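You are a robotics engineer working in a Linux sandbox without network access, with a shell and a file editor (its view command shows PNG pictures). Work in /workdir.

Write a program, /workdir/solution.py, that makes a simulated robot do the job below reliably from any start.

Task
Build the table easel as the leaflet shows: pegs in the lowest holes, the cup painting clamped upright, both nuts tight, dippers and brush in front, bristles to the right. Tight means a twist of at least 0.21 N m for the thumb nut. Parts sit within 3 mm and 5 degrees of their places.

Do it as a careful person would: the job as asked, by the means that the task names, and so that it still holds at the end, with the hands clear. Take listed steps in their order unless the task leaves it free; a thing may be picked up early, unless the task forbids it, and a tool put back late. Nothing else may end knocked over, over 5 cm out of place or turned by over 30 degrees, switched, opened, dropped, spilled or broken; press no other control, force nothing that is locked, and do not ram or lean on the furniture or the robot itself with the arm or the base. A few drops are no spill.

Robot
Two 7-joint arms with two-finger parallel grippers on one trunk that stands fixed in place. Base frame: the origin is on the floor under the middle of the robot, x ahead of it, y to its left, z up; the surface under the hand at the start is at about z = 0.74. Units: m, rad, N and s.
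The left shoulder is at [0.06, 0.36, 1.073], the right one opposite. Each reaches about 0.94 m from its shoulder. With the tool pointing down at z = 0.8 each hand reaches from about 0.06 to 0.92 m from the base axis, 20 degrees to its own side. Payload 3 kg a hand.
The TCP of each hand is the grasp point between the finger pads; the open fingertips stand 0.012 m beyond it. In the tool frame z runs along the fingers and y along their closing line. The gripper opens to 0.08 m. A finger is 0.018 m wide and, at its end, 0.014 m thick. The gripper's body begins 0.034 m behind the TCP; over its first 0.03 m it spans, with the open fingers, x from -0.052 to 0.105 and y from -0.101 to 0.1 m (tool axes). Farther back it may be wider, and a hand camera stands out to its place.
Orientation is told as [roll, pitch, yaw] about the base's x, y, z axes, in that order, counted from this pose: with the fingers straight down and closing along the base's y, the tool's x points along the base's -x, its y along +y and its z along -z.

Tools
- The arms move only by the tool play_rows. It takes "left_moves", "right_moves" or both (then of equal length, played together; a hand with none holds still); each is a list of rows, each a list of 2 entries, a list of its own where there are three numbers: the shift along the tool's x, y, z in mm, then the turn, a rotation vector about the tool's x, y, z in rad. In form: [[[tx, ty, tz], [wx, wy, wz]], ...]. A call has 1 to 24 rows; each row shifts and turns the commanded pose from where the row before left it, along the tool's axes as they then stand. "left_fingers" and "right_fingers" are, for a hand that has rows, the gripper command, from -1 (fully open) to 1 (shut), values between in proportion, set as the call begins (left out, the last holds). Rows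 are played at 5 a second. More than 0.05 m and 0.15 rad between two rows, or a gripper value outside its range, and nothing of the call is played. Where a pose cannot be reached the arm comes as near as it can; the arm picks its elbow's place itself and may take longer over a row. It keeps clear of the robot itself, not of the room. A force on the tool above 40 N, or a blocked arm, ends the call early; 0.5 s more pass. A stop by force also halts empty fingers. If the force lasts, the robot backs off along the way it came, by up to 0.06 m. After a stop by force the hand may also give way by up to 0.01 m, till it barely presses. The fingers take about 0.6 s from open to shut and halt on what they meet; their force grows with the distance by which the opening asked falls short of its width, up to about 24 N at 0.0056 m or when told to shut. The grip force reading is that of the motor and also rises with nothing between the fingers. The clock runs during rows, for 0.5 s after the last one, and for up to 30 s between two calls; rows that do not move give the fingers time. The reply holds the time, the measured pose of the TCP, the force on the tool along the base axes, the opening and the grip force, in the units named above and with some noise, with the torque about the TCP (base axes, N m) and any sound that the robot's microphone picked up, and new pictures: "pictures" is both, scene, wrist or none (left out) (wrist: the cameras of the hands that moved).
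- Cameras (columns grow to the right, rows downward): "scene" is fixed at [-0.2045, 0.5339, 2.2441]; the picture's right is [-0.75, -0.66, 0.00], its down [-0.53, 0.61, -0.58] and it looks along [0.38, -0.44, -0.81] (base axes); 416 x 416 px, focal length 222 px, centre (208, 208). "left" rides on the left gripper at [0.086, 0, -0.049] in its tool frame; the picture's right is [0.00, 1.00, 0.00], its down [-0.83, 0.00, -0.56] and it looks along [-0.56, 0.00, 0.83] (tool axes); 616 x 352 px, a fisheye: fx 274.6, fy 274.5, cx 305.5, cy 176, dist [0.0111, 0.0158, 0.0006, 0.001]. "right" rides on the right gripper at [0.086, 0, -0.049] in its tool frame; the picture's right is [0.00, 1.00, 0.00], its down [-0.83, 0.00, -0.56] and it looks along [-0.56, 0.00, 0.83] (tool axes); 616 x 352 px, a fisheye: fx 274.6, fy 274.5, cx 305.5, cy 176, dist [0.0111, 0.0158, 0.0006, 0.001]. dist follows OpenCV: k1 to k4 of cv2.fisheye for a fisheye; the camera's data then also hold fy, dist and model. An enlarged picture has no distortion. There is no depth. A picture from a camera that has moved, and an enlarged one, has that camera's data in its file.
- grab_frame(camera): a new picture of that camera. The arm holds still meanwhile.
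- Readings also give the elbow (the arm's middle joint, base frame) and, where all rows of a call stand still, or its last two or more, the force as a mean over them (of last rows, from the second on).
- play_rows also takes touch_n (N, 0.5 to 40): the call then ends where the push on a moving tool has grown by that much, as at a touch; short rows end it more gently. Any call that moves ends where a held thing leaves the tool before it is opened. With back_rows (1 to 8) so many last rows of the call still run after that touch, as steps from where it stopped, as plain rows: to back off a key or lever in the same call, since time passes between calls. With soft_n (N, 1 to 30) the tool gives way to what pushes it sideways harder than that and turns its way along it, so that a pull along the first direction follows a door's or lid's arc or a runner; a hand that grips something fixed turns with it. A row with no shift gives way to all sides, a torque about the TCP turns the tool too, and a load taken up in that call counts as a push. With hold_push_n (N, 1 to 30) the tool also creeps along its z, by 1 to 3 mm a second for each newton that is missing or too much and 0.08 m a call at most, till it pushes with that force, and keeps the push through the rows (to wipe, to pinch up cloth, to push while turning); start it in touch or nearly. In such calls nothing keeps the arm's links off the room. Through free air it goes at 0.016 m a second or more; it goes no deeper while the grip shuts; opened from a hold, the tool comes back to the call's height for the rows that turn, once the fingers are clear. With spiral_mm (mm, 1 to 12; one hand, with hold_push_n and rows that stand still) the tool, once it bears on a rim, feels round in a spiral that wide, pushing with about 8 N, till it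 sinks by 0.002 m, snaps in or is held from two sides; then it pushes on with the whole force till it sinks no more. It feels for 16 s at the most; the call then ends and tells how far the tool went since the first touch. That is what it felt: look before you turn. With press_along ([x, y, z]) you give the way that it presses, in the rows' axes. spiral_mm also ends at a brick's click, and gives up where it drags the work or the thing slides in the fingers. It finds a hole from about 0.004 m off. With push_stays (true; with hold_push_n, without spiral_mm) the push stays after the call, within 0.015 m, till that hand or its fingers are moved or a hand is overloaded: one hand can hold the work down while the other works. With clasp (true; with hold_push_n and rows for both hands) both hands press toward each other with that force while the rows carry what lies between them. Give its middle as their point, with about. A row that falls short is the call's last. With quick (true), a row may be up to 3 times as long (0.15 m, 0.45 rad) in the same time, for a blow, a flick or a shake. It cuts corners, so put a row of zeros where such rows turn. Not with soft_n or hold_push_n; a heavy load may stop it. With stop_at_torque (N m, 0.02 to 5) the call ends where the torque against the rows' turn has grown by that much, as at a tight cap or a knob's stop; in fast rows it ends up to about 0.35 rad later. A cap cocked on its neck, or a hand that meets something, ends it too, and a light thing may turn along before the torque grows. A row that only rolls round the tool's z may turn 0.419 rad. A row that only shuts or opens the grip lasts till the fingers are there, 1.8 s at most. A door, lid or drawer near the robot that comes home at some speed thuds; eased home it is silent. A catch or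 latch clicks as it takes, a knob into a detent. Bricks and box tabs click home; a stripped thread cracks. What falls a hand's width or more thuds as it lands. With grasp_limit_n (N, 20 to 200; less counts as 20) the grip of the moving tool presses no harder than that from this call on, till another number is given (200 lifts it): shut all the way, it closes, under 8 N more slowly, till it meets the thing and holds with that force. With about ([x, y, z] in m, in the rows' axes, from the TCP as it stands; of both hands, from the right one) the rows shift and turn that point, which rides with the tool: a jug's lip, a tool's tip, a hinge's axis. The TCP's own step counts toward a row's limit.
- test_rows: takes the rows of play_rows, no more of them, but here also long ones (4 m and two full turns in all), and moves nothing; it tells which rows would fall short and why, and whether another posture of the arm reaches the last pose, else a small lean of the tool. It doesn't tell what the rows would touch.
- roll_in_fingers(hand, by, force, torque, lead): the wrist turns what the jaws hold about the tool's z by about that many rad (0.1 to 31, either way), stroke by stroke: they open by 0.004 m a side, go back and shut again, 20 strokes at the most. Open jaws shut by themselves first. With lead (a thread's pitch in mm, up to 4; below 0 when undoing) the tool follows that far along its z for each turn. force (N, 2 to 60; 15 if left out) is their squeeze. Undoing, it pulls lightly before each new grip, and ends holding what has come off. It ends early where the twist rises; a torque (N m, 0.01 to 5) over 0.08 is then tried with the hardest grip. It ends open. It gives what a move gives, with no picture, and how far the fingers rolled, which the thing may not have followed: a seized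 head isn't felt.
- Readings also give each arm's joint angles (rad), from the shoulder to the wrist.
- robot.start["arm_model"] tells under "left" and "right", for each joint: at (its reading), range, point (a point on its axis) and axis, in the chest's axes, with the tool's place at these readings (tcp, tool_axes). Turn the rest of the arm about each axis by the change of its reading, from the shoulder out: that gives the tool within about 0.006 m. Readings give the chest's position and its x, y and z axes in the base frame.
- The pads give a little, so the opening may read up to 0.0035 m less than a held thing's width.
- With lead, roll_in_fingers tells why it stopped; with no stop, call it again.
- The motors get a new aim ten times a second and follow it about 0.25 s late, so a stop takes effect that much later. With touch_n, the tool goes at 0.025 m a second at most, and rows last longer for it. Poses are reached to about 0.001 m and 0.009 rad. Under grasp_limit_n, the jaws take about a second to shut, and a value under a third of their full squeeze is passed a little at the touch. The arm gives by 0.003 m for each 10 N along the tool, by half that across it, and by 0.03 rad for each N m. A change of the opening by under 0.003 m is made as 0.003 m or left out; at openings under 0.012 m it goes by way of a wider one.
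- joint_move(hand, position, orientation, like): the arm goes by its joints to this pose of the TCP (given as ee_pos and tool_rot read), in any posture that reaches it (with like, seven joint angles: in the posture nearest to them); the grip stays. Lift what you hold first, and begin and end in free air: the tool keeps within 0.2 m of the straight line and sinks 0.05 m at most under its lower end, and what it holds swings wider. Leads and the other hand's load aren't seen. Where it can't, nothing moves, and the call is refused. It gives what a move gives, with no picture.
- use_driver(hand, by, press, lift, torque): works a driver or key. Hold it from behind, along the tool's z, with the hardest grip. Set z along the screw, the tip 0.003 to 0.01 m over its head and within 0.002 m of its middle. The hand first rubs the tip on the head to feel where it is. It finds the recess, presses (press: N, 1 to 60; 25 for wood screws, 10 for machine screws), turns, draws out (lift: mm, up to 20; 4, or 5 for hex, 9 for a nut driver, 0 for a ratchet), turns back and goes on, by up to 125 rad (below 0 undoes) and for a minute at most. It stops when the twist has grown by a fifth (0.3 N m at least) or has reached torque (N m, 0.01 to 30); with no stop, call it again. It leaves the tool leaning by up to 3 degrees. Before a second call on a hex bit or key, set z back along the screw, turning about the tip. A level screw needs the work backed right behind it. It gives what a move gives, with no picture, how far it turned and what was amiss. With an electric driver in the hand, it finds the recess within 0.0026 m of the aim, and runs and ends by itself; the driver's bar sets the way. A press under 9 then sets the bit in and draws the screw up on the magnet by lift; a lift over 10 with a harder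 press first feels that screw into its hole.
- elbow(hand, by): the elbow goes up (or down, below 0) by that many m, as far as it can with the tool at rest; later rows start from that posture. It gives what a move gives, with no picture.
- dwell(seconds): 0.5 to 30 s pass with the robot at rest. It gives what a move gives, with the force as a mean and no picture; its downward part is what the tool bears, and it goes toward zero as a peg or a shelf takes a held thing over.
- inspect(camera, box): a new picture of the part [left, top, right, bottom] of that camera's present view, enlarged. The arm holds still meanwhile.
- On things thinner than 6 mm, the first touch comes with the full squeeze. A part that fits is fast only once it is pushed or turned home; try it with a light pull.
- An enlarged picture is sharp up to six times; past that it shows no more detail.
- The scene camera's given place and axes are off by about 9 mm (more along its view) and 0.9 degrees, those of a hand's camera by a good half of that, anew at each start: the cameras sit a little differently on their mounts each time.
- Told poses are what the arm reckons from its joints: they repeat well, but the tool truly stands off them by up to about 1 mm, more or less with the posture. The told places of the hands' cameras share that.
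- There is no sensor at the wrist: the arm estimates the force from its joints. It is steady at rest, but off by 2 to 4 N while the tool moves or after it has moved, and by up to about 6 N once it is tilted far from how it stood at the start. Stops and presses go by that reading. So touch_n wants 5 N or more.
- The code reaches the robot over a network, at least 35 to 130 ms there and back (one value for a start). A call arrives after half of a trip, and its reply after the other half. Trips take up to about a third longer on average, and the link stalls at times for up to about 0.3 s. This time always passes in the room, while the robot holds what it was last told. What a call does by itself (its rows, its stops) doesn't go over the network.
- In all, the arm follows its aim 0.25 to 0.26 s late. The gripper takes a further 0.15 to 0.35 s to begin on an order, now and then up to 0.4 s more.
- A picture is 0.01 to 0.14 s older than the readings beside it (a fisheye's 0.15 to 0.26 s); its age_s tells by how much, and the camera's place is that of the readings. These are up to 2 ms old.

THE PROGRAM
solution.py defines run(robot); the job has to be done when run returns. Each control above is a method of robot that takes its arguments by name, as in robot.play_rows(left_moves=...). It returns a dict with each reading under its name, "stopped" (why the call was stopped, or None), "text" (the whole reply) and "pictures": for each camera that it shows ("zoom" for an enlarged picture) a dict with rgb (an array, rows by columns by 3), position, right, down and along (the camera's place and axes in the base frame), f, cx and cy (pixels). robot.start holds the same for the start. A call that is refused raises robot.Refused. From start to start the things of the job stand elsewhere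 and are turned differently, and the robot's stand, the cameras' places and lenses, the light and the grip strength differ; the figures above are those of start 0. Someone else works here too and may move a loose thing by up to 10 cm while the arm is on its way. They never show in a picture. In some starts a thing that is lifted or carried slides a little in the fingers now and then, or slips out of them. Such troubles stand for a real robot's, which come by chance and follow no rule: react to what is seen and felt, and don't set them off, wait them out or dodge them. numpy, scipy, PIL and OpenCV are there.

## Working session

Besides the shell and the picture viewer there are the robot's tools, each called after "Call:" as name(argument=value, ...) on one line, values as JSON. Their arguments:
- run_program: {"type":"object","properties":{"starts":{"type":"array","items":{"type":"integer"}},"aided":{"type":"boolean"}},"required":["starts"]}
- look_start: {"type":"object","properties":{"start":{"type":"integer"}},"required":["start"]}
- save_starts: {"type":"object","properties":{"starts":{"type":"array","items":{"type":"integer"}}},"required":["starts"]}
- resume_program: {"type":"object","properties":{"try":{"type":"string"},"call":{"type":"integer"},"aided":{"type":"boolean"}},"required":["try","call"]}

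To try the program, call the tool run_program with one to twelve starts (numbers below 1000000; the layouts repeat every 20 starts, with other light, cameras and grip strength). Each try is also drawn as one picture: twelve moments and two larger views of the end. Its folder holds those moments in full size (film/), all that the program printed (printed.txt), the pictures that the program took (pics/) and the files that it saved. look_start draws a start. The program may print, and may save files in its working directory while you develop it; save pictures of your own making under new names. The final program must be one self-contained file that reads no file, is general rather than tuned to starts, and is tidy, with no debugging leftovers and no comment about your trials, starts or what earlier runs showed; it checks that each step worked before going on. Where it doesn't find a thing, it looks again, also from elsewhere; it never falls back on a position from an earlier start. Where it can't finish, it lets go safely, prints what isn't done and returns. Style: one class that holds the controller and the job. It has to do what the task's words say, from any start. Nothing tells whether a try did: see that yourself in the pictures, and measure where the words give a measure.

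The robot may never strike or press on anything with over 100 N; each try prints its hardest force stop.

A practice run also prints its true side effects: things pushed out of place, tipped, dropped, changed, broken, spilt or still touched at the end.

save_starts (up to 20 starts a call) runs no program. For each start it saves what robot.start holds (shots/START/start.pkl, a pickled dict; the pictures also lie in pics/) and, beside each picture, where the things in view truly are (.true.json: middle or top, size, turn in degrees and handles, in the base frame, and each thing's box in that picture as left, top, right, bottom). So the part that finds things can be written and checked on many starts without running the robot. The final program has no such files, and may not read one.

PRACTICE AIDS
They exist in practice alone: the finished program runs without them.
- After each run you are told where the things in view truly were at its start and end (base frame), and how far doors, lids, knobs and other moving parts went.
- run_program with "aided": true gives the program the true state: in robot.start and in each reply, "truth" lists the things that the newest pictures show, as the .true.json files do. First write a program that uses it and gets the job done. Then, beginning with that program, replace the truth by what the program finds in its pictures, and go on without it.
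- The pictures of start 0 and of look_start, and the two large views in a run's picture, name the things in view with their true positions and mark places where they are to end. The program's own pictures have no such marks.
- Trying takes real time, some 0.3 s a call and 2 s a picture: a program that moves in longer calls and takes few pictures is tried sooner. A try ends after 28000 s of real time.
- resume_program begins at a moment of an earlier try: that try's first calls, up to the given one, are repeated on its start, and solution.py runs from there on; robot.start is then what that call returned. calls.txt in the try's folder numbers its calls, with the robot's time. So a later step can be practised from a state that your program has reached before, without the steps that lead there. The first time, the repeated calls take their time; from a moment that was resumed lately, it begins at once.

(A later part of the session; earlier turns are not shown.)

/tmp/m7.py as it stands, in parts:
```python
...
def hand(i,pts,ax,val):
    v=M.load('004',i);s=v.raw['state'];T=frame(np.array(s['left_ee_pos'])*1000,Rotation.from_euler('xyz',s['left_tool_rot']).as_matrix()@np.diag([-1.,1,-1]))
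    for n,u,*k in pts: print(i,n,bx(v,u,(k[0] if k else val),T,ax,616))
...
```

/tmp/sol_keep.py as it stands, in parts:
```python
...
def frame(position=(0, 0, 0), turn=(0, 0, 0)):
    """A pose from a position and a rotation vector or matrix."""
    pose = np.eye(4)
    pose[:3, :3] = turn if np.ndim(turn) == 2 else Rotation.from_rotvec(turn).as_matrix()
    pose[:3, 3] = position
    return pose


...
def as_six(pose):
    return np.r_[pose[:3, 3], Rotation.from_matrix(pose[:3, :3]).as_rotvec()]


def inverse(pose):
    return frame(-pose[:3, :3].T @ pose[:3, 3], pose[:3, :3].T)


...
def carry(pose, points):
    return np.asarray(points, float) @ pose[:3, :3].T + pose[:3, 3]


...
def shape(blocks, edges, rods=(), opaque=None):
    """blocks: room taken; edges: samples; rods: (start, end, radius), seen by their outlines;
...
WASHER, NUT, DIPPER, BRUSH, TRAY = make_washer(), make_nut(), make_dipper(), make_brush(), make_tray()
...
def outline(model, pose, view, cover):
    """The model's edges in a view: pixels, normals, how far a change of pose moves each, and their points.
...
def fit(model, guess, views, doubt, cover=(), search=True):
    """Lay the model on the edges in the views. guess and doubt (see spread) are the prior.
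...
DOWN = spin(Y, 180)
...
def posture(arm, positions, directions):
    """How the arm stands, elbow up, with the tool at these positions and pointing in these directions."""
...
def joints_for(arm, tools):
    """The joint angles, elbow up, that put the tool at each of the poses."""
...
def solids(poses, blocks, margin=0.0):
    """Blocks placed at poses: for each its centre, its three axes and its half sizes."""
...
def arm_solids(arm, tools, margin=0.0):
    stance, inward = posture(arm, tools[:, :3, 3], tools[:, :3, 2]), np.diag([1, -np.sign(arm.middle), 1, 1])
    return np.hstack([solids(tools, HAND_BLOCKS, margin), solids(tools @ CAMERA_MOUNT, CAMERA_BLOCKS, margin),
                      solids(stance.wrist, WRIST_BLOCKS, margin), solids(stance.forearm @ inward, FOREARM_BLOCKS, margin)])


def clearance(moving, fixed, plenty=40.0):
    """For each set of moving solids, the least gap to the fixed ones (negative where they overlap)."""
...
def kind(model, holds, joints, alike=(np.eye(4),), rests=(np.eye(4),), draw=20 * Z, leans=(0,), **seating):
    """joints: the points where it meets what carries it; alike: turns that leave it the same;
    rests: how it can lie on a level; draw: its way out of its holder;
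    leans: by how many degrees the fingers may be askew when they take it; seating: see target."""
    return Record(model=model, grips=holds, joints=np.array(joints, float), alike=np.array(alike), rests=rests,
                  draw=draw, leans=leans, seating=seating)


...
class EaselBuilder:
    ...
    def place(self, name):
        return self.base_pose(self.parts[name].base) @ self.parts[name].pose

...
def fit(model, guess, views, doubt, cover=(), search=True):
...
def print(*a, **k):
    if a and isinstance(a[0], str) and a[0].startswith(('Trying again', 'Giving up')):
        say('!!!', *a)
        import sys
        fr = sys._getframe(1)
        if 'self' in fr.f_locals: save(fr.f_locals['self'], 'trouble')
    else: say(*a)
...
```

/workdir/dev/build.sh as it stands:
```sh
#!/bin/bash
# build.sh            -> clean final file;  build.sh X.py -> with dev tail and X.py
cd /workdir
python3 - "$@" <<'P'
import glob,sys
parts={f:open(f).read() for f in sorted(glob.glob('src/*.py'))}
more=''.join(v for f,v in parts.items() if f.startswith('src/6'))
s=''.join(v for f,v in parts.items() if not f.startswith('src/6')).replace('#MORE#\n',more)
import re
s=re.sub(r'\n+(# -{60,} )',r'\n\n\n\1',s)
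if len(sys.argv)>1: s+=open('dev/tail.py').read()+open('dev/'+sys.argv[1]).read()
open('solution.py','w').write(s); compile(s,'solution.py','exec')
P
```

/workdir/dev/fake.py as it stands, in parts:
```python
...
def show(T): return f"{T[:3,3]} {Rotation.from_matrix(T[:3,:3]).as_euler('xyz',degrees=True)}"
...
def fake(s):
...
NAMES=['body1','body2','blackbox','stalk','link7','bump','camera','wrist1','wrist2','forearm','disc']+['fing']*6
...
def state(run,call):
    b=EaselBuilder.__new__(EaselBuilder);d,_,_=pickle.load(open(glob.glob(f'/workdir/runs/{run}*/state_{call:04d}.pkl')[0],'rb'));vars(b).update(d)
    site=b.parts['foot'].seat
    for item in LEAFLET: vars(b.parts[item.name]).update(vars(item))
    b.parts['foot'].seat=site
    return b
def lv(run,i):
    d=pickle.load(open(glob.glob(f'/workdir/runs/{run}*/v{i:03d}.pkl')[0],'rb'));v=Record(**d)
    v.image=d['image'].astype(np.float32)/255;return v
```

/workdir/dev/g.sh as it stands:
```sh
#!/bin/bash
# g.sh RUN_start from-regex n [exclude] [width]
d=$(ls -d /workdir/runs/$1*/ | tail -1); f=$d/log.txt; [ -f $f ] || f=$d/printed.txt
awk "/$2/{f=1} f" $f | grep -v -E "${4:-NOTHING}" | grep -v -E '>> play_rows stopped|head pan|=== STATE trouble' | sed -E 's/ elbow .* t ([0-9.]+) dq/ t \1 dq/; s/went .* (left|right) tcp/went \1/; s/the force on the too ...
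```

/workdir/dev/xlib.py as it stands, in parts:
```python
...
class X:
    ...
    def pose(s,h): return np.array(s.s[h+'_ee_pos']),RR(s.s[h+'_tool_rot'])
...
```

```bash
cd /workdir; dev/g.sh 040_start50 'PUT rail' 45 'went' 170 | tail -22; echo; dev/g.sh 040_start42 'TAKE right dipper' 90 'fit v|gap|slide' 260 | head -70
```

```text
[313] gap [0.5 0.86 0.4 ] off [-3.06 0.2 38.5 ]
[315] fit v61 RAIL share 0.85 score 0.83 n 183 change [ 0.82 -1.33 -2.61 -0.36 0.26 0.4 ]
[315] fit v61 UPRIGHT share 0.54 score 0.49 n 106 change [ 0.45 -0.42 0.56 -0.06 -0.35 0.29]
[315] fit v61 UPRIGHT share 0.00 score 0.00 n 0 change [0. 0. 0. 0. 0. 0.]
[315] obs rail [ 692.82 44.52 1010.1 ] [ 0.26 0.21 -154.4 ]
[315] obs right upright [738.91 -44.77 756.68] [-0.01 -0.01 25.68]
[315] obs left upright [652.91 134.68 756.5 ] [-0.31 0.22 25.75]
[315] INHAND rail [-0.37 -0.77 -0.41 -0.13 -0.04 0.25]
[316] play left {} to [ 696.29 47.1 1022.18] err [ 0.01 0.5 -0.18] [-5.39 -1.7 3.84] F [ 0.3 -2.4 1.3] w 23.2
[317] slide left {} by [-0.09 -0.53 -3.82] left [ 0.51 0.47 -0.32] F [ 1. -1.6 2.5] w 23.2
[318] slide left {'touch_n': 6} by [ 0.51 0.44 -9.32] left [-0.39 0.14 0.08] F [ 0.4 -1.4 1.6] w 23.2
[319] STOP stopped in row 14 (left hand): touch
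[319] slide left {'touch_n': 7.0} by [ -0.4 0.04 -28.42] left [-1. -0.26 -5.02] F [-0.4 -1.1 2.4] w 23.2
[320] fingers left 36 36.3 0.1 F [-0.4 -1.1 2.5]
[321] slide left {} by [-0.97 -0.07 53.49] left [ 0.23 -0.07 0.09] F [ 0.5 -1.9 0. ] w 36.3
[321] gap [3.87 3.03 2.7 ] off [ 0. -0. 0.]
[323] fingers left 80.0 79.5 0.1 F [ 1.7 -1.6 0.4]
[324] fit v62 RAIL share 0.92 score 0.87 n 345 change [ 1.62 1.23 -0.36 0.18 -0.84 0.08]
[324] fit v62 UPRIGHT share 0.82 score 0.66 n 40 change [ 0.51 0.27 0. -0.14 0.3 -0. ]
[324] fit v62 UPRIGHT share 0.59 score 0.58 n 121 change [ 1.3 4.06 -0.08 -0.54 -0.37 0.08]
[324] obs rail [696.87 45.68 971.98] [-0.21 -0.54 25.38]
[324] obs right upright [738.97 -44.72 756.68] [-0.02 0.16 25.68]

[460] TAKE right dipper right 1.6 [ 724.22 -445.79 781.7 ] [ -0. -20. 0.] opening 46
[461] went right [ 705. -446. 833.] tw -37 lean 0.05 t 1118.2 dq 0.01
[462] fingers right 80.0 79.60000000000001 0.1 F [-0.7 -2.8 0.7]
[463] obs right dipper [ 726.85 -445.5 752.14] [-0.07 0.12 0. ]
[464] play right {'right_fingers': -0.1499999999999999} to [ 715. -445.43 810.06] err [-0.2 -0.07 0.24] [ 0.75 -1.11 1.94] F [-0.4 -2.5 -1. ] w 45.5
[465] play right {'touch_n': 7} to [ 725.2 -445.46 781.84] err [ 0. -0.14 0.56] [ 0.75 -1.11 1.94] F [-1. -1.8 0.1] w 45.5
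[466] fingers right 0 35.1 39.4 F [-1.1 -1.8 0.1]
[467] play right {} to [ 725.2 -445.46 811.84] err [ 0. -0.74 0.16] [ 0.75 -1.11 1.94] F [-0.2 -1.7 0.2] w 35.1
[467] PUT right dipper
[469] went right [660. -92. 828.] tw -54 lean 0.07 t 1130.3 dq 0.02
[470] play right {} to [659.92 -92.4 812.71] err [ 0.48 -0. 0.39] [ 0.1 0.32 -2.76] F [-0.4 -1. 0.6] w 35.1
[471] obs right dipper [663.29 -91.94 784.69] [-0.33 -1.17 15.03]
[471] obs foot [682.13 -44.68 754. ] [-0.26 -0.04 15.03]
[473] went left [606. 113. 880.] tw -10 lean 0.57 t 1136.0 dq 0.03
[474] obs right dipper [661.93 -92.28 785.09] [-0.32 -0.87 15.02]
[474] obs foot [682.38 -44.54 753.73] [-0.25 -0.06 15.11]
[474] INHAND right dipper [-0.04 -0.13 -2.02 -0. -0.8 0.01]
[475] play right {} to [662.66 -90.92 808.1 ] err [ 0.04 0.62 -0. ] [ 0.39 -2.08 2.97] F [-1.5 -1.3 0.1] w 35.1
[478] STOP stopped in row 11 (right hand): touch
[479] fingers right 46 46.1 0.1 F [ 1.1 -0.6 -0.4]
[481] went right [ 576. -115. 932.] tw -56 lean 0.04 t 1147.9 dq 0.01
[482] fingers right 80.0 79.9 0.0 F [ 0.4 -1.7 -0.3]
[483] obs right dipper [664.27 -91.02 759.2 ] [ 0.11 -0.47 15.09]
[483] obs foot [682.41 -44.47 753.39] [-0.08 -0.15 15.09]
[483] off seat [ 0.39 -0.23 -0.17 0.2 -0.32 0. ]
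[483] === STATE right dipper robot time 1149.0 real 2039
[483] TAKE left dipper right 11.7 [ 837.4 -187.42 781.54] [ 0.05 -25.03 90.25] opening 46
[485] went right [ 838. -210. 830.] tw 41 lean 0.42 t 1155.1 dq 0.01
[486] obs left dipper [ 837.6 -185.27 752.13] [-0.07 0.54 90.28]
[487] play right {'right_fingers': -0.1499999999999999} to [ 837.6 -199.53 808.98] err [-0.5 -0.07 -0.68] [ 0.09 -1.73 -3.69] F [-0.2 -0.2 -1. ] w 46.1
[488] >> play_rows the right forearm leant on something, up to 13 N
[488] play right {'touch_n': 7} to [ 837.58 -187.11 781.68] err [ 0.32 -1.39 0.52] [ 1.92 -1.73 -1.87] F [ 1.9 -1.2 0.2] w 46.1
[489] >> play_rows the right forearm leant on something, up to 9 N
[489] fingers right 0 34.9 39.3 F [ 1.8 -0.3 -1.4]
[490] >> play_rows the right forearm leant on something, up to 9 N
[490] play right {} to [ 837.58 -187.11 811.68] err [ 0.02 0.81 -0.38] [ 0.69 4.26 -4.63] F [ 0.7 0. -4.1] w 34.9
[490] PUT left dipper
[491] went left [ 409. 404. 1123.] tw 38 lean 0.00 t 1166.5 dq 0.0
[494] went right [639. -15. 826.] tw -62 lean 0.13 t 1175.7 dq 0.25
[495] play right {} to [639.18 -14.61 811.48] err [ 0.12 -0.39 -0.28] [ 2.01 -0.71 9.87] F [-0.6 -1.2 0.1] w 34.9
[496] obs left dipper [644.71 -13.47 782.45] [ 0.08 -1.9 14.51]
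[496] obs foot [682.98 -43.93 753.22] [-0.04 -0.06 15.05]
[497] went left [597. 158. 929.] tw -15 lean 0.38 t 1180.1 dq 0.07
[498] obs left dipper [643.8 -13.86 782.54] [ 0. -1.38 14.57]
[498] obs foot [683. -43.7 753.04] [-0.04 -0.06 15.12]
[498] INHAND left dipper [-0.56 0.12 -1.37 0.03 -1.19 -0.05]
[499] play right {} to [639.92 -13.98 807.74] err [-0.02 -0.02 -0.84] [-0.43 -4.03 10.02] F [-0.1 -1.2 -0.4] w 34.9
[502] STOP stopped in row 9 (right hand): touch
[503] fingers right 46 45.900000000000006 0.0 F [ 0.1 -2.5 0.6]
[506] went right [ 409. -404. 1123.] tw -38 lean 0.00 t 1193.9 dq 0.0
[507] went left [580. 96. 902.] tw 9 lean 0.27 t 1195.1 dq 0.05
[508] obs left dipper [643.1 -13.14 758.26] [-0.14 -0.08 15.15]
[508] obs foot [682.85 -43.7 752.59] [-0.12 -0.05 15.15]
[508] off seat [-0.38 -0.13 -0.22 -0.03 -0.03 0. ]
[508] === STATE left dipper robot time 1195.1 real 2095
[508] TAKE brush right 10.5 [ 644.19 -350.02 774.89] [-24. -0. 90.] opening 19
[509] went right [ 622. -350. 825.] tw 44 lean 0.00 t 1198.1 dq 0.03
[510] fingers right 80.0 79.9 0.0 F [ 1.2 -1.8 -1.3]
[511] obs brush [ 647.26 -344.51 768.45] [ 0.77 -0.01 0.53]
[512] play right {'right_fingers': 0.525} to [ 632.26 -350.1 802.18] err [-0.36 0.2 -0.28] [ 1.15 3.12 -1.96] F [-2.9 -3.3 -1.1] w 19.4
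[513] play right {'touch_n': 7} to [ 644.46 -349.62 774.77] err [-0.96 -0.38 0.23] [ 1.15 3.12 -1.96] F [-0.9 -0.3 0.4] w 19.4
[514] fingers right 0 7.6 38.9 F [-0.9 -0.5 0.4]
[515] play right {} to [ 644.46 -349.62 794.77] err [ 0.04 -0.78 0.63] [ 1.15 3.12 -1.96] F [-0.1 -1.8 0.1] w 7.6
[515] PUT brush
[518] went right [616. -66. 827.] tw 32 lean 0.11 t 1211.0 dq 0.16
[519] play right {} to [616.47 -67.1 812.57] err [-0.27 0.9 -0.37] [-1.45 -1.03 -0.33] F [ 1. -1.6 0.1] w 7.6
[521] went left [689. 152. 993.] tw -50 lean 0.44 t 1215.7 dq 0.02
[522] obs brush [617.58 -60.85 805.91] [-0.91 0.03 14.93]
[522] obs foot [683. -43.31 752.48] [-0.14 -0.07 15.44]
[523] went left [501. 126. 994.] tw 9 lean 0.27 t 1218.2 dq 0.02
```

```bash
cd /workdir; grep -E "TAKE|site" runs/040_start42/log.txt | cut -c1-150; grep -E "^\[(485|488)\]" runs/040_start42/log.txt | cut -c1-300; cat > /tmp/t7.py <<'EOF'
exec(open('/workdir/dev/fake.py').read())
b=state('040_start42',483)
arm=b.arms['right']
t=(frame([837.58,-187.11,781.68],Rotation.from_euler('xyz',[.05,-25.03,90.25],degrees=True).as_matrix())@DOWN)[None]
mv=arm_solids(arm,t)
obs={n:solids(b.place(n),p.kind.model.blocks)[0] for n,p in b.parts.items() if n!='left dipper'}
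for k in range(mv.shape[1]):
    c=sorted((round(float(clearance(mv[:,k:k+1],o).min()),1),n) for n,o in obs.items())[:2]
    print(NAMES[k],c,mv[0,k,0])
st=posture(arm,t[:,:3,3],t[:,:3,2]);print(st.forearm[0],st.wrist[0],st.lean,st.bend)
print(joints_for(arm,t))
for n in('rail','right nut','right upright'):print(n,show(b.place(n)))
EOF
python3 /tmp/t7.py; ls runs/040_start42/film | head -20
```

```text
[37] site [-215.  310.    0.] [ 0.  0. 15.] [682.04 -45.02 752.  ] [ 0.  0. 15.]
[37] TAKE foot right 4.0 [825.2  -80.37 772.87] [  0.03  20.02 172.18] opening 61
[56] TAKE right upright left 8.2 [887.04 204.97 956.  ] [  0. -50.  -0.] opening 40
[104] TAKE left upright left 1.7 [887.05 304.97 956.  ] [  0. -35.  -0.] opening 40
[130] TAKE right peg right 15.1 [ 790.62 -255.03  772.43] [  0. -24.  -0.] opening 26
[160] TAKE left dipper right 12.2 [ 736.55 -363.65  781.7 ] [  0. -20. -30.] opening 46
[177] TAKE left peg right 13.6 [ 790.62 -315.03  772.43] [  0. -24.  -0.] opening 26
[210] TAKE ledge right 17.4 [583.58 232.04 770.61] [ -8.39   4.1  108.16] opening 66
[240] TAKE painting right 13.1 [ 895.66 -354.19  879.73] [-16.  10.  90.] opening 20
[266] TAKE clamp left 7.4 [744.91 224.71 767.  ] [  0.    -0.   -89.02] opening 61
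[306] TAKE rail left 5.9 [820.04 268.25 766.5 ] [  0.    -0.   -91.05] opening 36
[337] TAKE right washer right 0.4 [ 810.64 -385.03  771.38] [ -0. -10.  -0.] opening 34
[365] TAKE left washer right 0.6 [ 810.64 -445.03  771.38] [ -0. -10.  -0.] opening 34
[390] TAKE right nut right 0.2 [ 725.4  -316.16  768.  ] [ 0. -0. 45.] opening 40
[425] TAKE left nut right 2.1 [ 733.06 -272.99  769.76] [  0. -15.  30.] opening 40
[460] TAKE right dipper right 1.6 [ 724.22 -445.79  781.7 ] [ -0. -20.   0.] opening 46
[483] TAKE left dipper right 11.7 [ 837.4  -187.42  781.54] [  0.05 -25.03  90.25] opening 46
[508] TAKE brush right 10.5 [ 644.19 -350.02  774.89] [-24.  -0.  90.] opening 19
[485]    went [(576, -114, 931), (680, -241, 870)] right tcp [ 838. -210.  830.] tw 41 lean 0.42 elbow [ 379. -335. 1138.] side -1 q [ 0.05  1.12  0.1   0.97  0.39  1.06 -1.68] t 1155.1 dq 0.01
[488]    >> play_rows the right forearm leant on something, up to 13 N
[488]    play right {'touch_n': 7} to [ 837.58 -187.11  781.68] err [ 0.32 -1.39  0.52] [ 1.92 -1.73 -1.87] F [ 1.9 -1.2  0.2] w 46.1
body1 [(26.1, 'ledge'), (38.5, 'right upright')] [ 837.71 -206.99  824.27]
body2 [(32.0, 'ledge'), (40.0, 'brush')] [ 837.81 -222.23  856.89]
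blackbox [(40.0, 'brush'), (40.0, 'clamp')] [ 837.61 -181.57  854.9 ]
stalk [(40.0, 'brush'), (40.0, 'clamp')] [ 838.01 -269.8   834.67]
link7 [(40.0, 'brush'), (40.0, 'clamp')] [ 837.95 -245.28  906.27]
bump [(40.0, 'brush'), (40.0, 'clamp')] [ 837.93 -241.26  897.66]
camera [(40.0, 'brush'), (40.0, 'clamp')] [ 838.11 -296.37  802.95]
wrist1 [(40.0, 'brush'), (40.0, 'clamp')] [ 838.2  -283.15  987.36]
wrist2 [(40.0, 'brush'), (40.0, 'clamp')] [ 747.79 -285.03  965.79]
forearm [(40.0, 'brush'), (40.0, 'clamp')] [ 498.74 -311.94 1057.85]
disc [(7.2, 'clamp'), (13.5, 'rail')] [ 674.91 -217.15  989.95]
[[  -0.34    0.11   -0.93  750.77]
 [  -0.04   -0.99   -0.1  -284.28]
 [  -0.94    0.      0.34  965.02]
 [   0.      0.      0.      1.  ]] [[  -0.99   -0.12   -0.    838.14]
 [  -0.11    0.9     0.42 -274.69]
 [  -0.05    0.42   -0.91  969.24]
 [   0.      0.      0.      1.  ]] [0.42] [57.08]
[[ 0.08  1.23  0.12  0.88  0.38  1.01 -1.66]]
rail [717.69 -34.33 970.5 ] [ 0.45 -0.57 14.95]
right nut [ 744.34 -132.01  985.63] [-0.19  0.21 15.19]
right upright [ 745.68 -130.47  755.31] [ 0.17 -0.34 15.19]
00_0s.png
01_47s.png
02_100s.png
03_146s.png
04_205s.png
05_285s.png
06_358s.png
07_496s.png
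08_686s.png
09_898s.png
10_1134s.png
11_1261s.png
```

```bash
cd /workdir; python3 dev/v.py 040_start50 '[62,66,67,68,69,70]' 3 616; cat > /tmp/t7.py <<'EOF'
exec(open('/workdir/dev/fake.py').read())
v=lv('040_start50',67);x=v.fits[0]
print(show(x['guess']),show(v.camera))
print(len(outline(WASHER,x['guess'],v,())[0]))
for c in x['cover']: print(show(c[0]),len(c[1]),len(outline(WASHER,x['guess'],v,[c])[0]))
EOF
python3 /tmp/t7.py
```

```text
[739.5  -44.77 983.77] [ 0.04 -0.01 25.67] [ 612.46   80.66 1164.98] [134.72  -0.52  45.05]
108
[ 409.6 -403.6 1122.9] [ 179.99   -0.   -179.96] 6 108
[ 409.6 -403.6 1122.9] [ 179.99   -0.   -179.96] 6 108
[ 319.6  -403.68 1188.4 ] [ 179.99   34.   -179.97] 1 108
[659.5   29.22 752.04] [-0.11  0.03 25.63] 5 108
[739.5  -44.62 756.77] [ 0.04 -0.01 25.67] 2 91
[652.46 136.06 756.17] [-1.04 -0.03 25.75] 2 108
[727.96 -48.74 800.72] [-0.07 -0.73 25.52] 2 108
[641.66 131.97 801.17] [-0.18 -0.9  25.57] 2 108
[686.41  40.71 807.34] [ 0.07 -2.38 25.6 ] 1 108
[680.59  36.18 810.27] [-0.59 -0.71 25.21] 1 108
[685.96  41.78 935.16] [ 0.07  3.14 25.7 ] 1 108
[696.87  45.68 971.98] [-0.21 -0.54 25.38] 1 80
[ 760.66 -360.73  762.  ] [ 0.    0.   -4.39] 1 108
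[ 670.96 -166.33  752.  ] [0. 0. 0.] 2 108
[ 684.49 -225.14  752.  ] [0. 0. 0.] 2 108
[ 674.72 -354.25  752.  ] [ 0.  0. -0.] 1 108
[ 679.23 -294.53  752.  ] [0. 0. 0.] 1 108
[ 603.81 -248.39  768.5 ] [ 0.    0.   -4.39] 1 108
[ 852.31 -277.5   752.  ] [ 0.    0.   -4.39] 7 108
```

View /tmp/a.png

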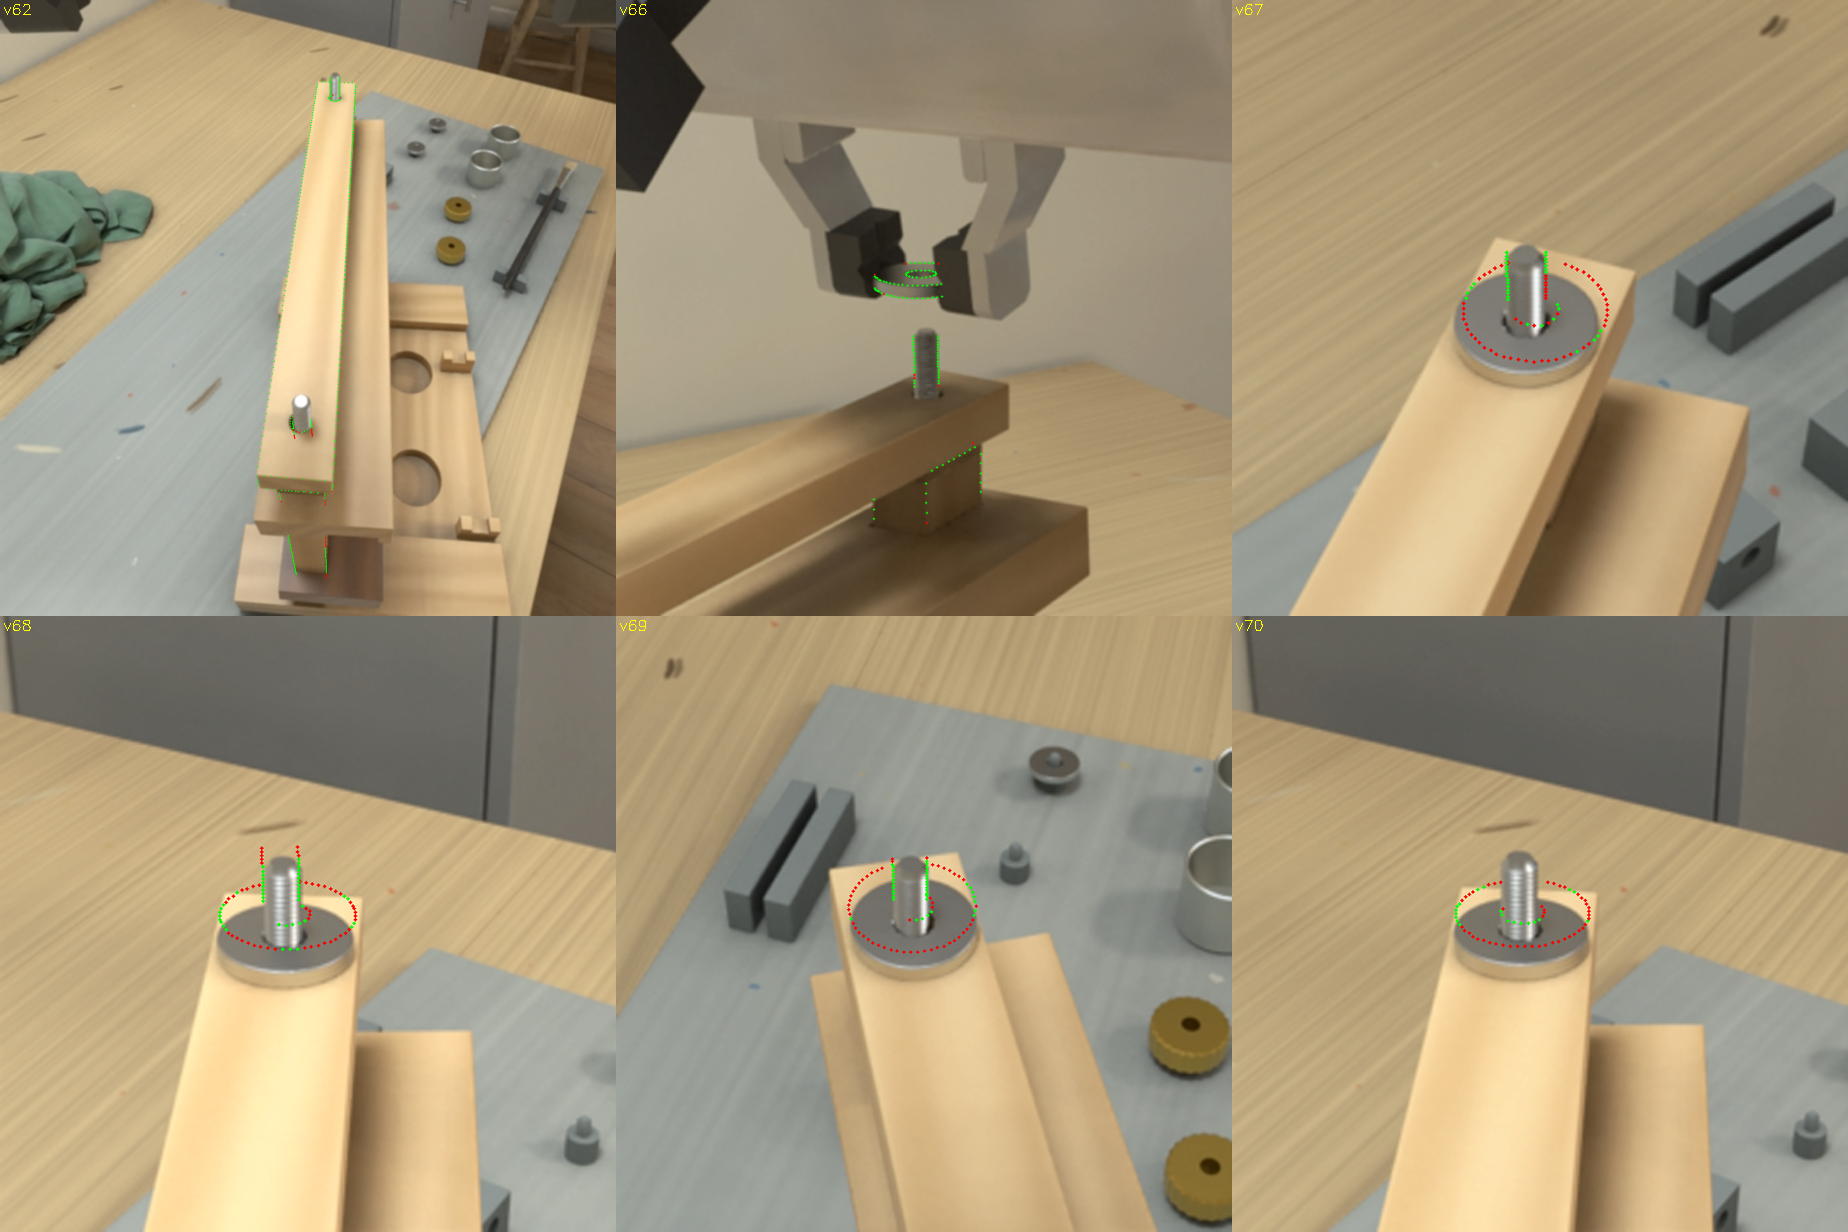

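```bash
cd /workdir; grep -h "calib" runs/040*/log.txt | sed -E 's/foot.*res/res/' | cut -c1-170; dev/g.sh 040_start50 '^\[334\]' 40 'obs|play|slide|gap|detect|found' 200 | head -24
```

```text
[16] calib right [-3.85  0.7   6.29] [2.48 1.52 1.02] tilt [ 0.69  0.86 -4.39] res [1.2  1.42 2.05 1.62 1.24 1.04]
[29] calib left [ 2.85 -2.25 -7.22] [14.14  4.39  1.54] tilt [-0.38  0.42 -0.67] res [1.42 2.44 1.44 1.23 0.82 1.53]
[17] calib right [ 0.55 -1.86  1.27] [ -6.     0.8  -12.72] tilt [0.16 1.95 0.74] res [0.77 0.96 0.78 1.51 1.6  0.38]
[30] calib left [ 3.93 -0.45 -1.74] [ 8.63 -2.36 -6.47] tilt [0.79 0.43 2.02] res [1.66 1.27 0.72 2.03 2.04 1.66]
[16] calib right [-1.41 -2.92 -3.97] [5.38 0.75 0.78] tilt [ 0.03  0.19 -3.43] res [0.76 1.85 2.85 0.74 1.06 1.93]
[29] calib left [-6.41  1.48  3.89] [ 5.79  7.95 -9.98] tilt [ 3.24 -2.94 -5.26] res [0.36 1.15 3.85 1.81 1.3  2.37]
[16] calib right [-0.8  -0.09 -4.65] [-3.05 -4.96  2.28] tilt [-0.12  0.62  0.19] res [2.44 0.35 3.36 0.61 1.72 1.38]
[29] calib left [ 5.18 -3.74 -0.57] [ 1.   -7.53 -1.07] tilt [-3.51  0.46  3.61] res [2.89 3.   1.59 5.36 1.91 2.75]
[16] calib right [-5.5 -1.   7.3] [ 2.71 -0.23  9.93] tilt [ 0.   -0.39 -2.25] res [0.73 1.36 1.73 1.44 1.36 0.83]
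[29] calib left [ 1.03 -4.63 -4.15] [ 8.76  4.43 -2.91] tilt [ 0.   -1.06  1.25] res [0.72 1.52 0.87 1.22 0.9  0.96]
[16] calib right [ 0.4   2.85 12.59] [ 2.5  10.03 -5.78] tilt [ 0.18  0.02 -4.27] res [2.7  3.39 3.26 2.68 2.03 5.6 ]
[29] calib left [-1.32  1.21  6.96] [-2.84  8.53  8.86] tilt [ 1.34 -0.85 -0.58] res [1.58 2.52 1.89 3.34 1.34 1.82]
[16] calib right [ 1.1  -1.69  1.43] [ 1.09  1.43 -8.05] tilt [ 0.77 -0.22 -2.69] res [2.42 1.91 2.98 1.93 2.06 2.28]
[29] calib left [8.55 1.39 0.56] [17.15  8.78  8.51] tilt [-2.06  0.3  -1.99] res [1.74 0.64 1.08 0.71 1.08 1.88]
[16] calib right [-3.23 -1.68  2.42] [ 4.42 -0.96 -5.1 ] tilt [ 0.67  0.67 -3.  ] res [2.47 2.79 1.38 1.53 1.29 0.71]
[29] calib left [ 0.32  0.42 14.62] [-6.48  9.99 -0.02] tilt [-0.64  0.09  3.9 ] res [2.03 0.64 2.11 1.71 0.87 2.36]
[16] calib right [ 3.79  1.   -4.75] [-0.78 -5.24  8.7 ] tilt [-1.27  0.14 -2.08] res [0.88 1.68 1.46 1.72 2.2  2.21]
[29] calib left [ 1.06  0.46 -0.47] [-10.33  -6.59  12.18] tilt [-0.3  -0.37  2.07] res [1.04 0.95 1.26 0.58 1.3  1.54]
[16] calib right [-0.17 -6.   12.09] [-6.88  2.08 12.15] tilt [ 0.21 -0.56  2.05] res [0.7  1.42 1.56 1.32 1.11 2.28]
[29] calib left [-4.73 -1.85 -1.98] [-6.1   1.35 -4.02] tilt [-2.16 -0.19  1.96] res [1.19 0.72 0.97 1.26 1.86 1.08]
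[16] calib right [2.65 0.29 3.54] [ 3.37 -0.65 -7.57] tilt [-0.1   0.81 -1.23] res [0.8  0.77 1.78 1.35 1.46 0.78]
[29] calib left [ 5.97  0.38 -5.07] [-2.66  0.29 -2.8 ] tilt [-0.61  2.21 -4.14] res [0.9  0.81 1.75 0.78 1.33 0.76]
[16] calib right [1.32 3.1  6.51] [ 4.84 -3.67  3.13] tilt [-0.26  0.92 -0.47] res [1.18 1.18 1.35 1.47 1.71 0.79]
[29] calib left [ 0.44 -6.09  3.39] [ 3.77 -0.92  7.92] tilt [1.16 4.09 0.09] res [1.13 3.09 1.51 1.58 2.91 2.61]
[335] fit v64 WASHER share 0.81 score 0.75 n 71 change [ 4.25 0.2 -0.86 0.17 -0.95 -0.02]
[335] fit v64 UPRIGHT share 0.77 score 0.64 n 38 change [-0.01 0.12 0. -0.06 -0.11 0. ]
[336] went left [ 740. 167. 1106.] tw -39 lean 0.65 t 606.0 dq 0.0
[337] fit v65 WASHER share 0.76 score 0.70 n 75 change [ 1.57 0.49 -1.44 0.29 0.06 -0.03]
[337] fit v65 UPRIGHT share 0.83 score 0.70 n 60 change [ 3.07 -0.4 -0.18 -0.46 -0.19 0.28]
[339] went left [ 489. 101. 1128.] tw 46 lean 0.01 t 612.0 dq 0.02
[340] fit v66 WASHER share 0.87 score 0.82 n 67 change [-1.67 1.19 -0.75 -0.11 0.09 0.01]
[340] fit v66 UPRIGHT share 0.70 score 0.67 n 61 change [ 1.51 1.22 0.05 0.1 -0.04 -0.36]
[340] INHAND right washer [-0.59 0.34 0.18 -0.01 -0.08 0.01]
[344] fingers right 34 33.7 0.0 F [1.5 0.5 0.9]
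[346] went right [ 409. -404. 1123.] tw -37 lean 0.00 t 623.7 dq 0.01
[347] went left [ 675. 20. 1138.] tw 28 lean 0.06 t 626.4 dq 0.01
[348] fit v67 WASHER share 0.00 score 0.00 n 0 change [0. 0. 0. 0. 0. 0.]
[348] fit v67 UPRIGHT share 0.64 score 0.57 n 30 change [-0.09 -0.47 0. 0.16 0.45 0. ]
[349] went left [ 676. 65. 1109.] tw 9 lean 0.28 t 628.1 dq 0.04
[350] fit v68 WASHER share 0.00 score 0.00 n 0 change [0. 0. 0. 0. 0. 0.]
[350] fit v68 UPRIGHT share 0.51 score 0.51 n 30 change [ 0.07 -1.07 0. 0.58 0.03 -0. ]
[351] went left [ 716. 43. 1137.] tw -6 lean 0.15 t 630.0 dq 0.03
[352] fit v69 WASHER share 0.00 score 0.00 n 0 change [0. 0. 0. 0. 0. 0.]
[352] fit v69 UPRIGHT share 0.77 score 0.64 n 30 change [ 0.16 -0.4 0. 0.18 -0.31 -0. ]
[352] !!! Trying again: the right washer is not where it was put.
[352] SEEK right washer [739.5 -44.77 983.77] [ 0.04 -0.01 25.67]
[353] went left [ 676. 65. 1108.] tw 9 lean 0.28 t 631.9 dq 0.05
[354] fit v70 WASHER share 0.00 score 0.00 n 0 change [0. 0. 0. 0. 0. 0.]
```

```bash
cd /workdir; cat > /tmp/t7.py <<'EOF'
exec(open('/workdir/dev/fake.py').read())
for i in range(59,71):
    v=lv('040_start50',i);print(i,v.by,v.image.shape,round(v.f),v.centre,'mount',show(inverse(v.hand[0])@v.camera),'dist',round(np.linalg.norm(v.fits[0]['guess'][:3,3]-v.camera[:3,3])))
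for i in (67,68,69,70):
    v=lv('040_start50',i);x=v.fits[0];r=fit(WASHER,x['guess'],[v],x['doubt'],());print(r.share,as_six(inverse(x['guess'])@r.pose)[:3],carry(inverse(v.camera),r.pose[:3,3])-carry(inverse(v.camera),x['guess'][:3,3]))
EOF
python3 /tmp/t7.py; ls runs/040_start50/pics | tail -30 | head -8; grep -h "WASHER share" runs/040_start4[24678]/log.txt | awk '{$1="";print}' | cut -c1-90 | head -50
```

```text
59 right (616, 616, 3) 568 [430.7 389.4] mount [ 76.62   0.59 -40.92] [-34.14   0.22  89.45] dist 227
60 right (576, 576, 3) 771 [357.71 358.18] mount [ 76.93   0.43 -40.7 ] [-34.13   0.29  89.46] dist 305
61 right (616, 616, 3) 942 [359.1 365.9] mount [ 77.19   0.56 -41.27] [-34.12   0.29  89.29] dist 384
62 left (616, 616, 3) 527 [294.3 400.4] mount [ 80.84  -1.08 -43.78] [-34.31   0.71  90.13] dist 257
63 right (166, 166, 3) 322 [85.87 73.21] mount [ 76.67  -0.1  -40.61] [-34.01   0.38  89.4 ] dist 130
64 right (183, 183, 3) 232 [105.83   0.51] mount [ 76.04   0.05 -40.57] [-34.02   0.22  89.47] dist 90
65 left (291, 291, 3) 781 [152.58 148.13] mount [ 80.83  -0.84 -44.08] [-34.36   0.68  90.11] dist 312
66 left (366, 366, 3) 983 [184.24 190.06] mount [ 80.94  -1.37 -43.52] [-34.34   0.73  90.16] dist 393
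67 left (236, 236, 3) 633 [120.92 119.62] mount [ 80.77  -1.22 -43.66] [-34.3    0.71  90.08] dist 254
68 left (250, 250, 3) 633 [135.35 129.3 ] mount [ 80.95  -1.07 -43.82] [-34.27   0.7   90.07] dist 254
69 left (268, 268, 3) 634 [140.49 142.93] mount [ 80.9   -1.01 -44.02] [-34.34   0.64  90.11] dist 255
70 left (255, 255, 3) 633 [135.51 131.91] mount [ 81.04  -1.19 -43.87] [-34.26   0.73  90.14] dist 254
0.8387662 [0.32 3.17 0.21] [ 1.35 -1.88 -2.19]
0.796402 [ 0.23  3.   -2.59] [ 0.44 -3.73 -1.28]
0.7575623 [ 0.26  2.44 -1.74] [-0.22 -2.96 -0.51]
0.7731626 [ 0.01  4.15 -1.04] [ 0.34 -2.97 -3.07]
384_zoom.json
384_zoom.png
387_zoom.json
387_zoom.png
395_zoom.json
395_zoom.png
397_zoom.json
397_zoom.png
 fit v64 WASHER share 0.88 score 0.85 n 106 change [ 1.36 -0.48 -0.18 0.11 -0.28 0. ]
 fit v65 WASHER share 0.96 score 0.92 n 71 change [ 0.14 -0.58 0.23 0.03 0.61 -0. ]
 fit v66 WASHER share 0.76 score 0.69 n 55 change [-1.45 0.82 -0.04 0.13 -0.19 -0.01]
 fit v67 WASHER share 0.82 score 0.81 n 71 change [-0.26 -0.71 -0.21 -0.01 -1.45 0.01]
 fit v68 WASHER share 0.78 score 0.66 n 98 change [-1.31 0.7 -0.61 -0.08 -0.67 0.01]
 fit v69 WASHER share 0.90 score 0.88 n 94 change [-0.05 -2.2 0.64 -0.63 0.06 0. ]
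 fit v70 WASHER share 0.89 score 0.86 n 106 change [ 0.8 -0.28 -0.6 -0.14 -0.31 0. ]
 fit v71 WASHER share 0.89 score 0.87 n 68 change [ 1.24 -0.52 -0.22 -0.21 0.3 0.02]
 fit v72 WASHER share 0.84 score 0.77 n 53 change [-0.97 0.33 -0.13 -0.07 -0.11 0.01]
 fit v73 WASHER share 0.85 score 0.81 n 80 change [-0.59 0.72 -1.12 0.03 -1.39 0. ]
 fit v74 WASHER share 0.89 score 0.88 n 64 change [ 0.81 -1.17 -0.1 -0.09 0.02 -0. ]
 fit v66 WASHER share 0.85 score 0.83 n 107 change [ 2.56 -0.02 -2.33 -1.19 -0.41 0. ]
 fit v67 WASHER share 0.82 score 0.81 n 71 change [ 1.55 -0.03 -1.03 -0.11 0.11 0.01]
 fit v68 WASHER share 0.74 score 0.68 n 25 change [-0.7 0.22 0.04 -0.08 0.96 0.01]
 fit v69 WASHER share 0.84 score 0.76 n 36 change [ 0.58 -0.39 0.14 -0.03 -0.31 0. ]
 fit v70 WASHER share 0.79 score 0.77 n 89 change [-0.7 0.05 0.53 0.47 0.13 0. ]
 fit v71 WASHER share 0.84 score 0.81 n 107 change [ 1.49 0.45 -1.57 -0.1 -0.08 0. ]
 fit v72 WASHER share 0.84 score 0.81 n 71 change [ 0.93 -0.57 -0.75 -0.08 0.93 0.01]
 fit v73 WASHER share 0.79 score 0.74 n 59 change [ 0.75 -0.22 -0.28 0.28 -1.54 -0.03]
 fit v74 WASHER share 0.89 score 0.80 n 71 change [-0.3 0.01 -0.39 0.23 -0.61 -0.02]
 fit v75 WASHER share 0.74 score 0.69 n 41 change [ 0.65 0.09 -0.5 0.01 -0.33 0. ]
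 fit v76 WASHER share 0.84 score 0.82 n 93 change [-1.11 0.3 0.35 0.53 0.32 -0. ]
 fit v59 WASHER share 0.83 score 0.80 n 107 change [ 1.95 0.22 -1.18 -0.25 -0.77 -0. ]
 fit v60 WASHER share 0.90 score 0.88 n 71 change [ 0.77 0.01 -0.39 0.1 0.51 -0.01]
 fit v61 WASHER share 0.86 score 0.78 n 51 change [-1.11 0.53 -0.65 0.06 -0.71 -0.01]
 fit v62 WASHER share 0.83 score 0.80 n 23 change [ 1.02 0.22 -2.16 0.01 0.22 -0. ]
 fit v63 WASHER share 0.81 score 0.77 n 91 change [ 0.02 0.81 -0.38 0.09 -0.46 0. ]
 fit v64 WASHER share 0.81 score 0.78 n 107 change [ 1.68 0.8 -1.03 -0.12 -0.45 -0. ]
 fit v65 WASHER share 0.89 score 0.86 n 71 change [ 0.98 -0.03 -0.27 0.11 0.84 -0.01]
 fit v66 WASHER share 0.86 score 0.80 n 53 change [ 0.16 -0.43 -0.4 0.26 -1.48 -0.03]
 fit v67 WASHER share 0.85 score 0.73 n 68 change [-0.64 0.05 0.65 0.19 -0.28 -0.02]
 fit v68 WASHER share 0.73 score 0.68 n 27 change [ 0.03 0.05 0.27 -0.32 0.03 0.03]
 fit v69 WASHER share 0.87 score 0.84 n 92 change [-0.06 -1.33 -0.56 -0.4 -0.02 -0. ]
 fit v61 WASHER share 0.90 score 0.88 n 107 change [ 0.91 0.87 -0.17 -0.21 -0.52 0. ]
 fit v62 WASHER share 0.90 score 0.87 n 71 change [ 0.67 -0.13 0.03 -0.19 0.97 0.02]
 fit v63 WASHER share 0.81 score 0.72 n 52 change [-2.07 1. 0.16 0.1 -0.27 -0.01]
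 fit v64 WASHER share 0.75 score 0.66 n 82 change [-1.05 -1.04 0.06 -0.51 -0.6 0.05]
 fit v65 WASHER share 0.88 score 0.85 n 59 change [-0.77 -0.85 -1.15 1.6 0.43 0. ]
 fit v66 WASHER share 0.88 score 0.86 n 107 change [ 0.96 0.39 -0.93 -0.19 -0.27 0. ]
 fit v67 WASHER share 0.90 score 0.88 n 71 change [ 1.09 -0.03 0.14 0.16 0.86 -0.02]
 fit v68 WASHER share 0.86 score 0.80 n 57 change [-1.24 -0.55 0.98 0.25 -1.47 -0.03]
 fit v69 WASHER share 0.88 score 0.82 n 73 change [-0.25 -0.34 0.48 0.17 -0.46 -0.02]
 fit v70 WASHER share 0.80 score 0.76 n 18 change [-0.49 -0.05 -0.21 -0.04 0.1 0. ]
 fit v71 WASHER share 0.82 score 0.79 n 92 change [-0.13 0.39 0.43 0.2 0.76 0. ]
 fit v58 WASHER share 0.86 score 0.83 n 106 change [ 1.62 -0.21 -1.2 -0.33 -0.64 0. ]
 fit v59 WASHER share 0.93 score 0.89 n 72 change [ 0.21 -0.43 0.33 0.19 0.88 -0.02]
 fit v60 WASHER share 0.86 score 0.82 n 47 change [ 1.93 0.33 -0.54 0.14 -0.42 -0.01]
 fit v61 WASHER share 0.91 score 0.83 n 78 change [ 0.16 1.49 2.46 0.23 0.02 -0.02]
 fit v62 WASHER share 0.95 score 0.93 n 63 change [ 1.67 0.3 -1.09 -0.17 -0.13 0. ]
 fit v63 WASHER share 0.85 score 0.83 n 106 change [ 1.47 -0.06 -0.95 -0.32 -0.58 0. ]
```

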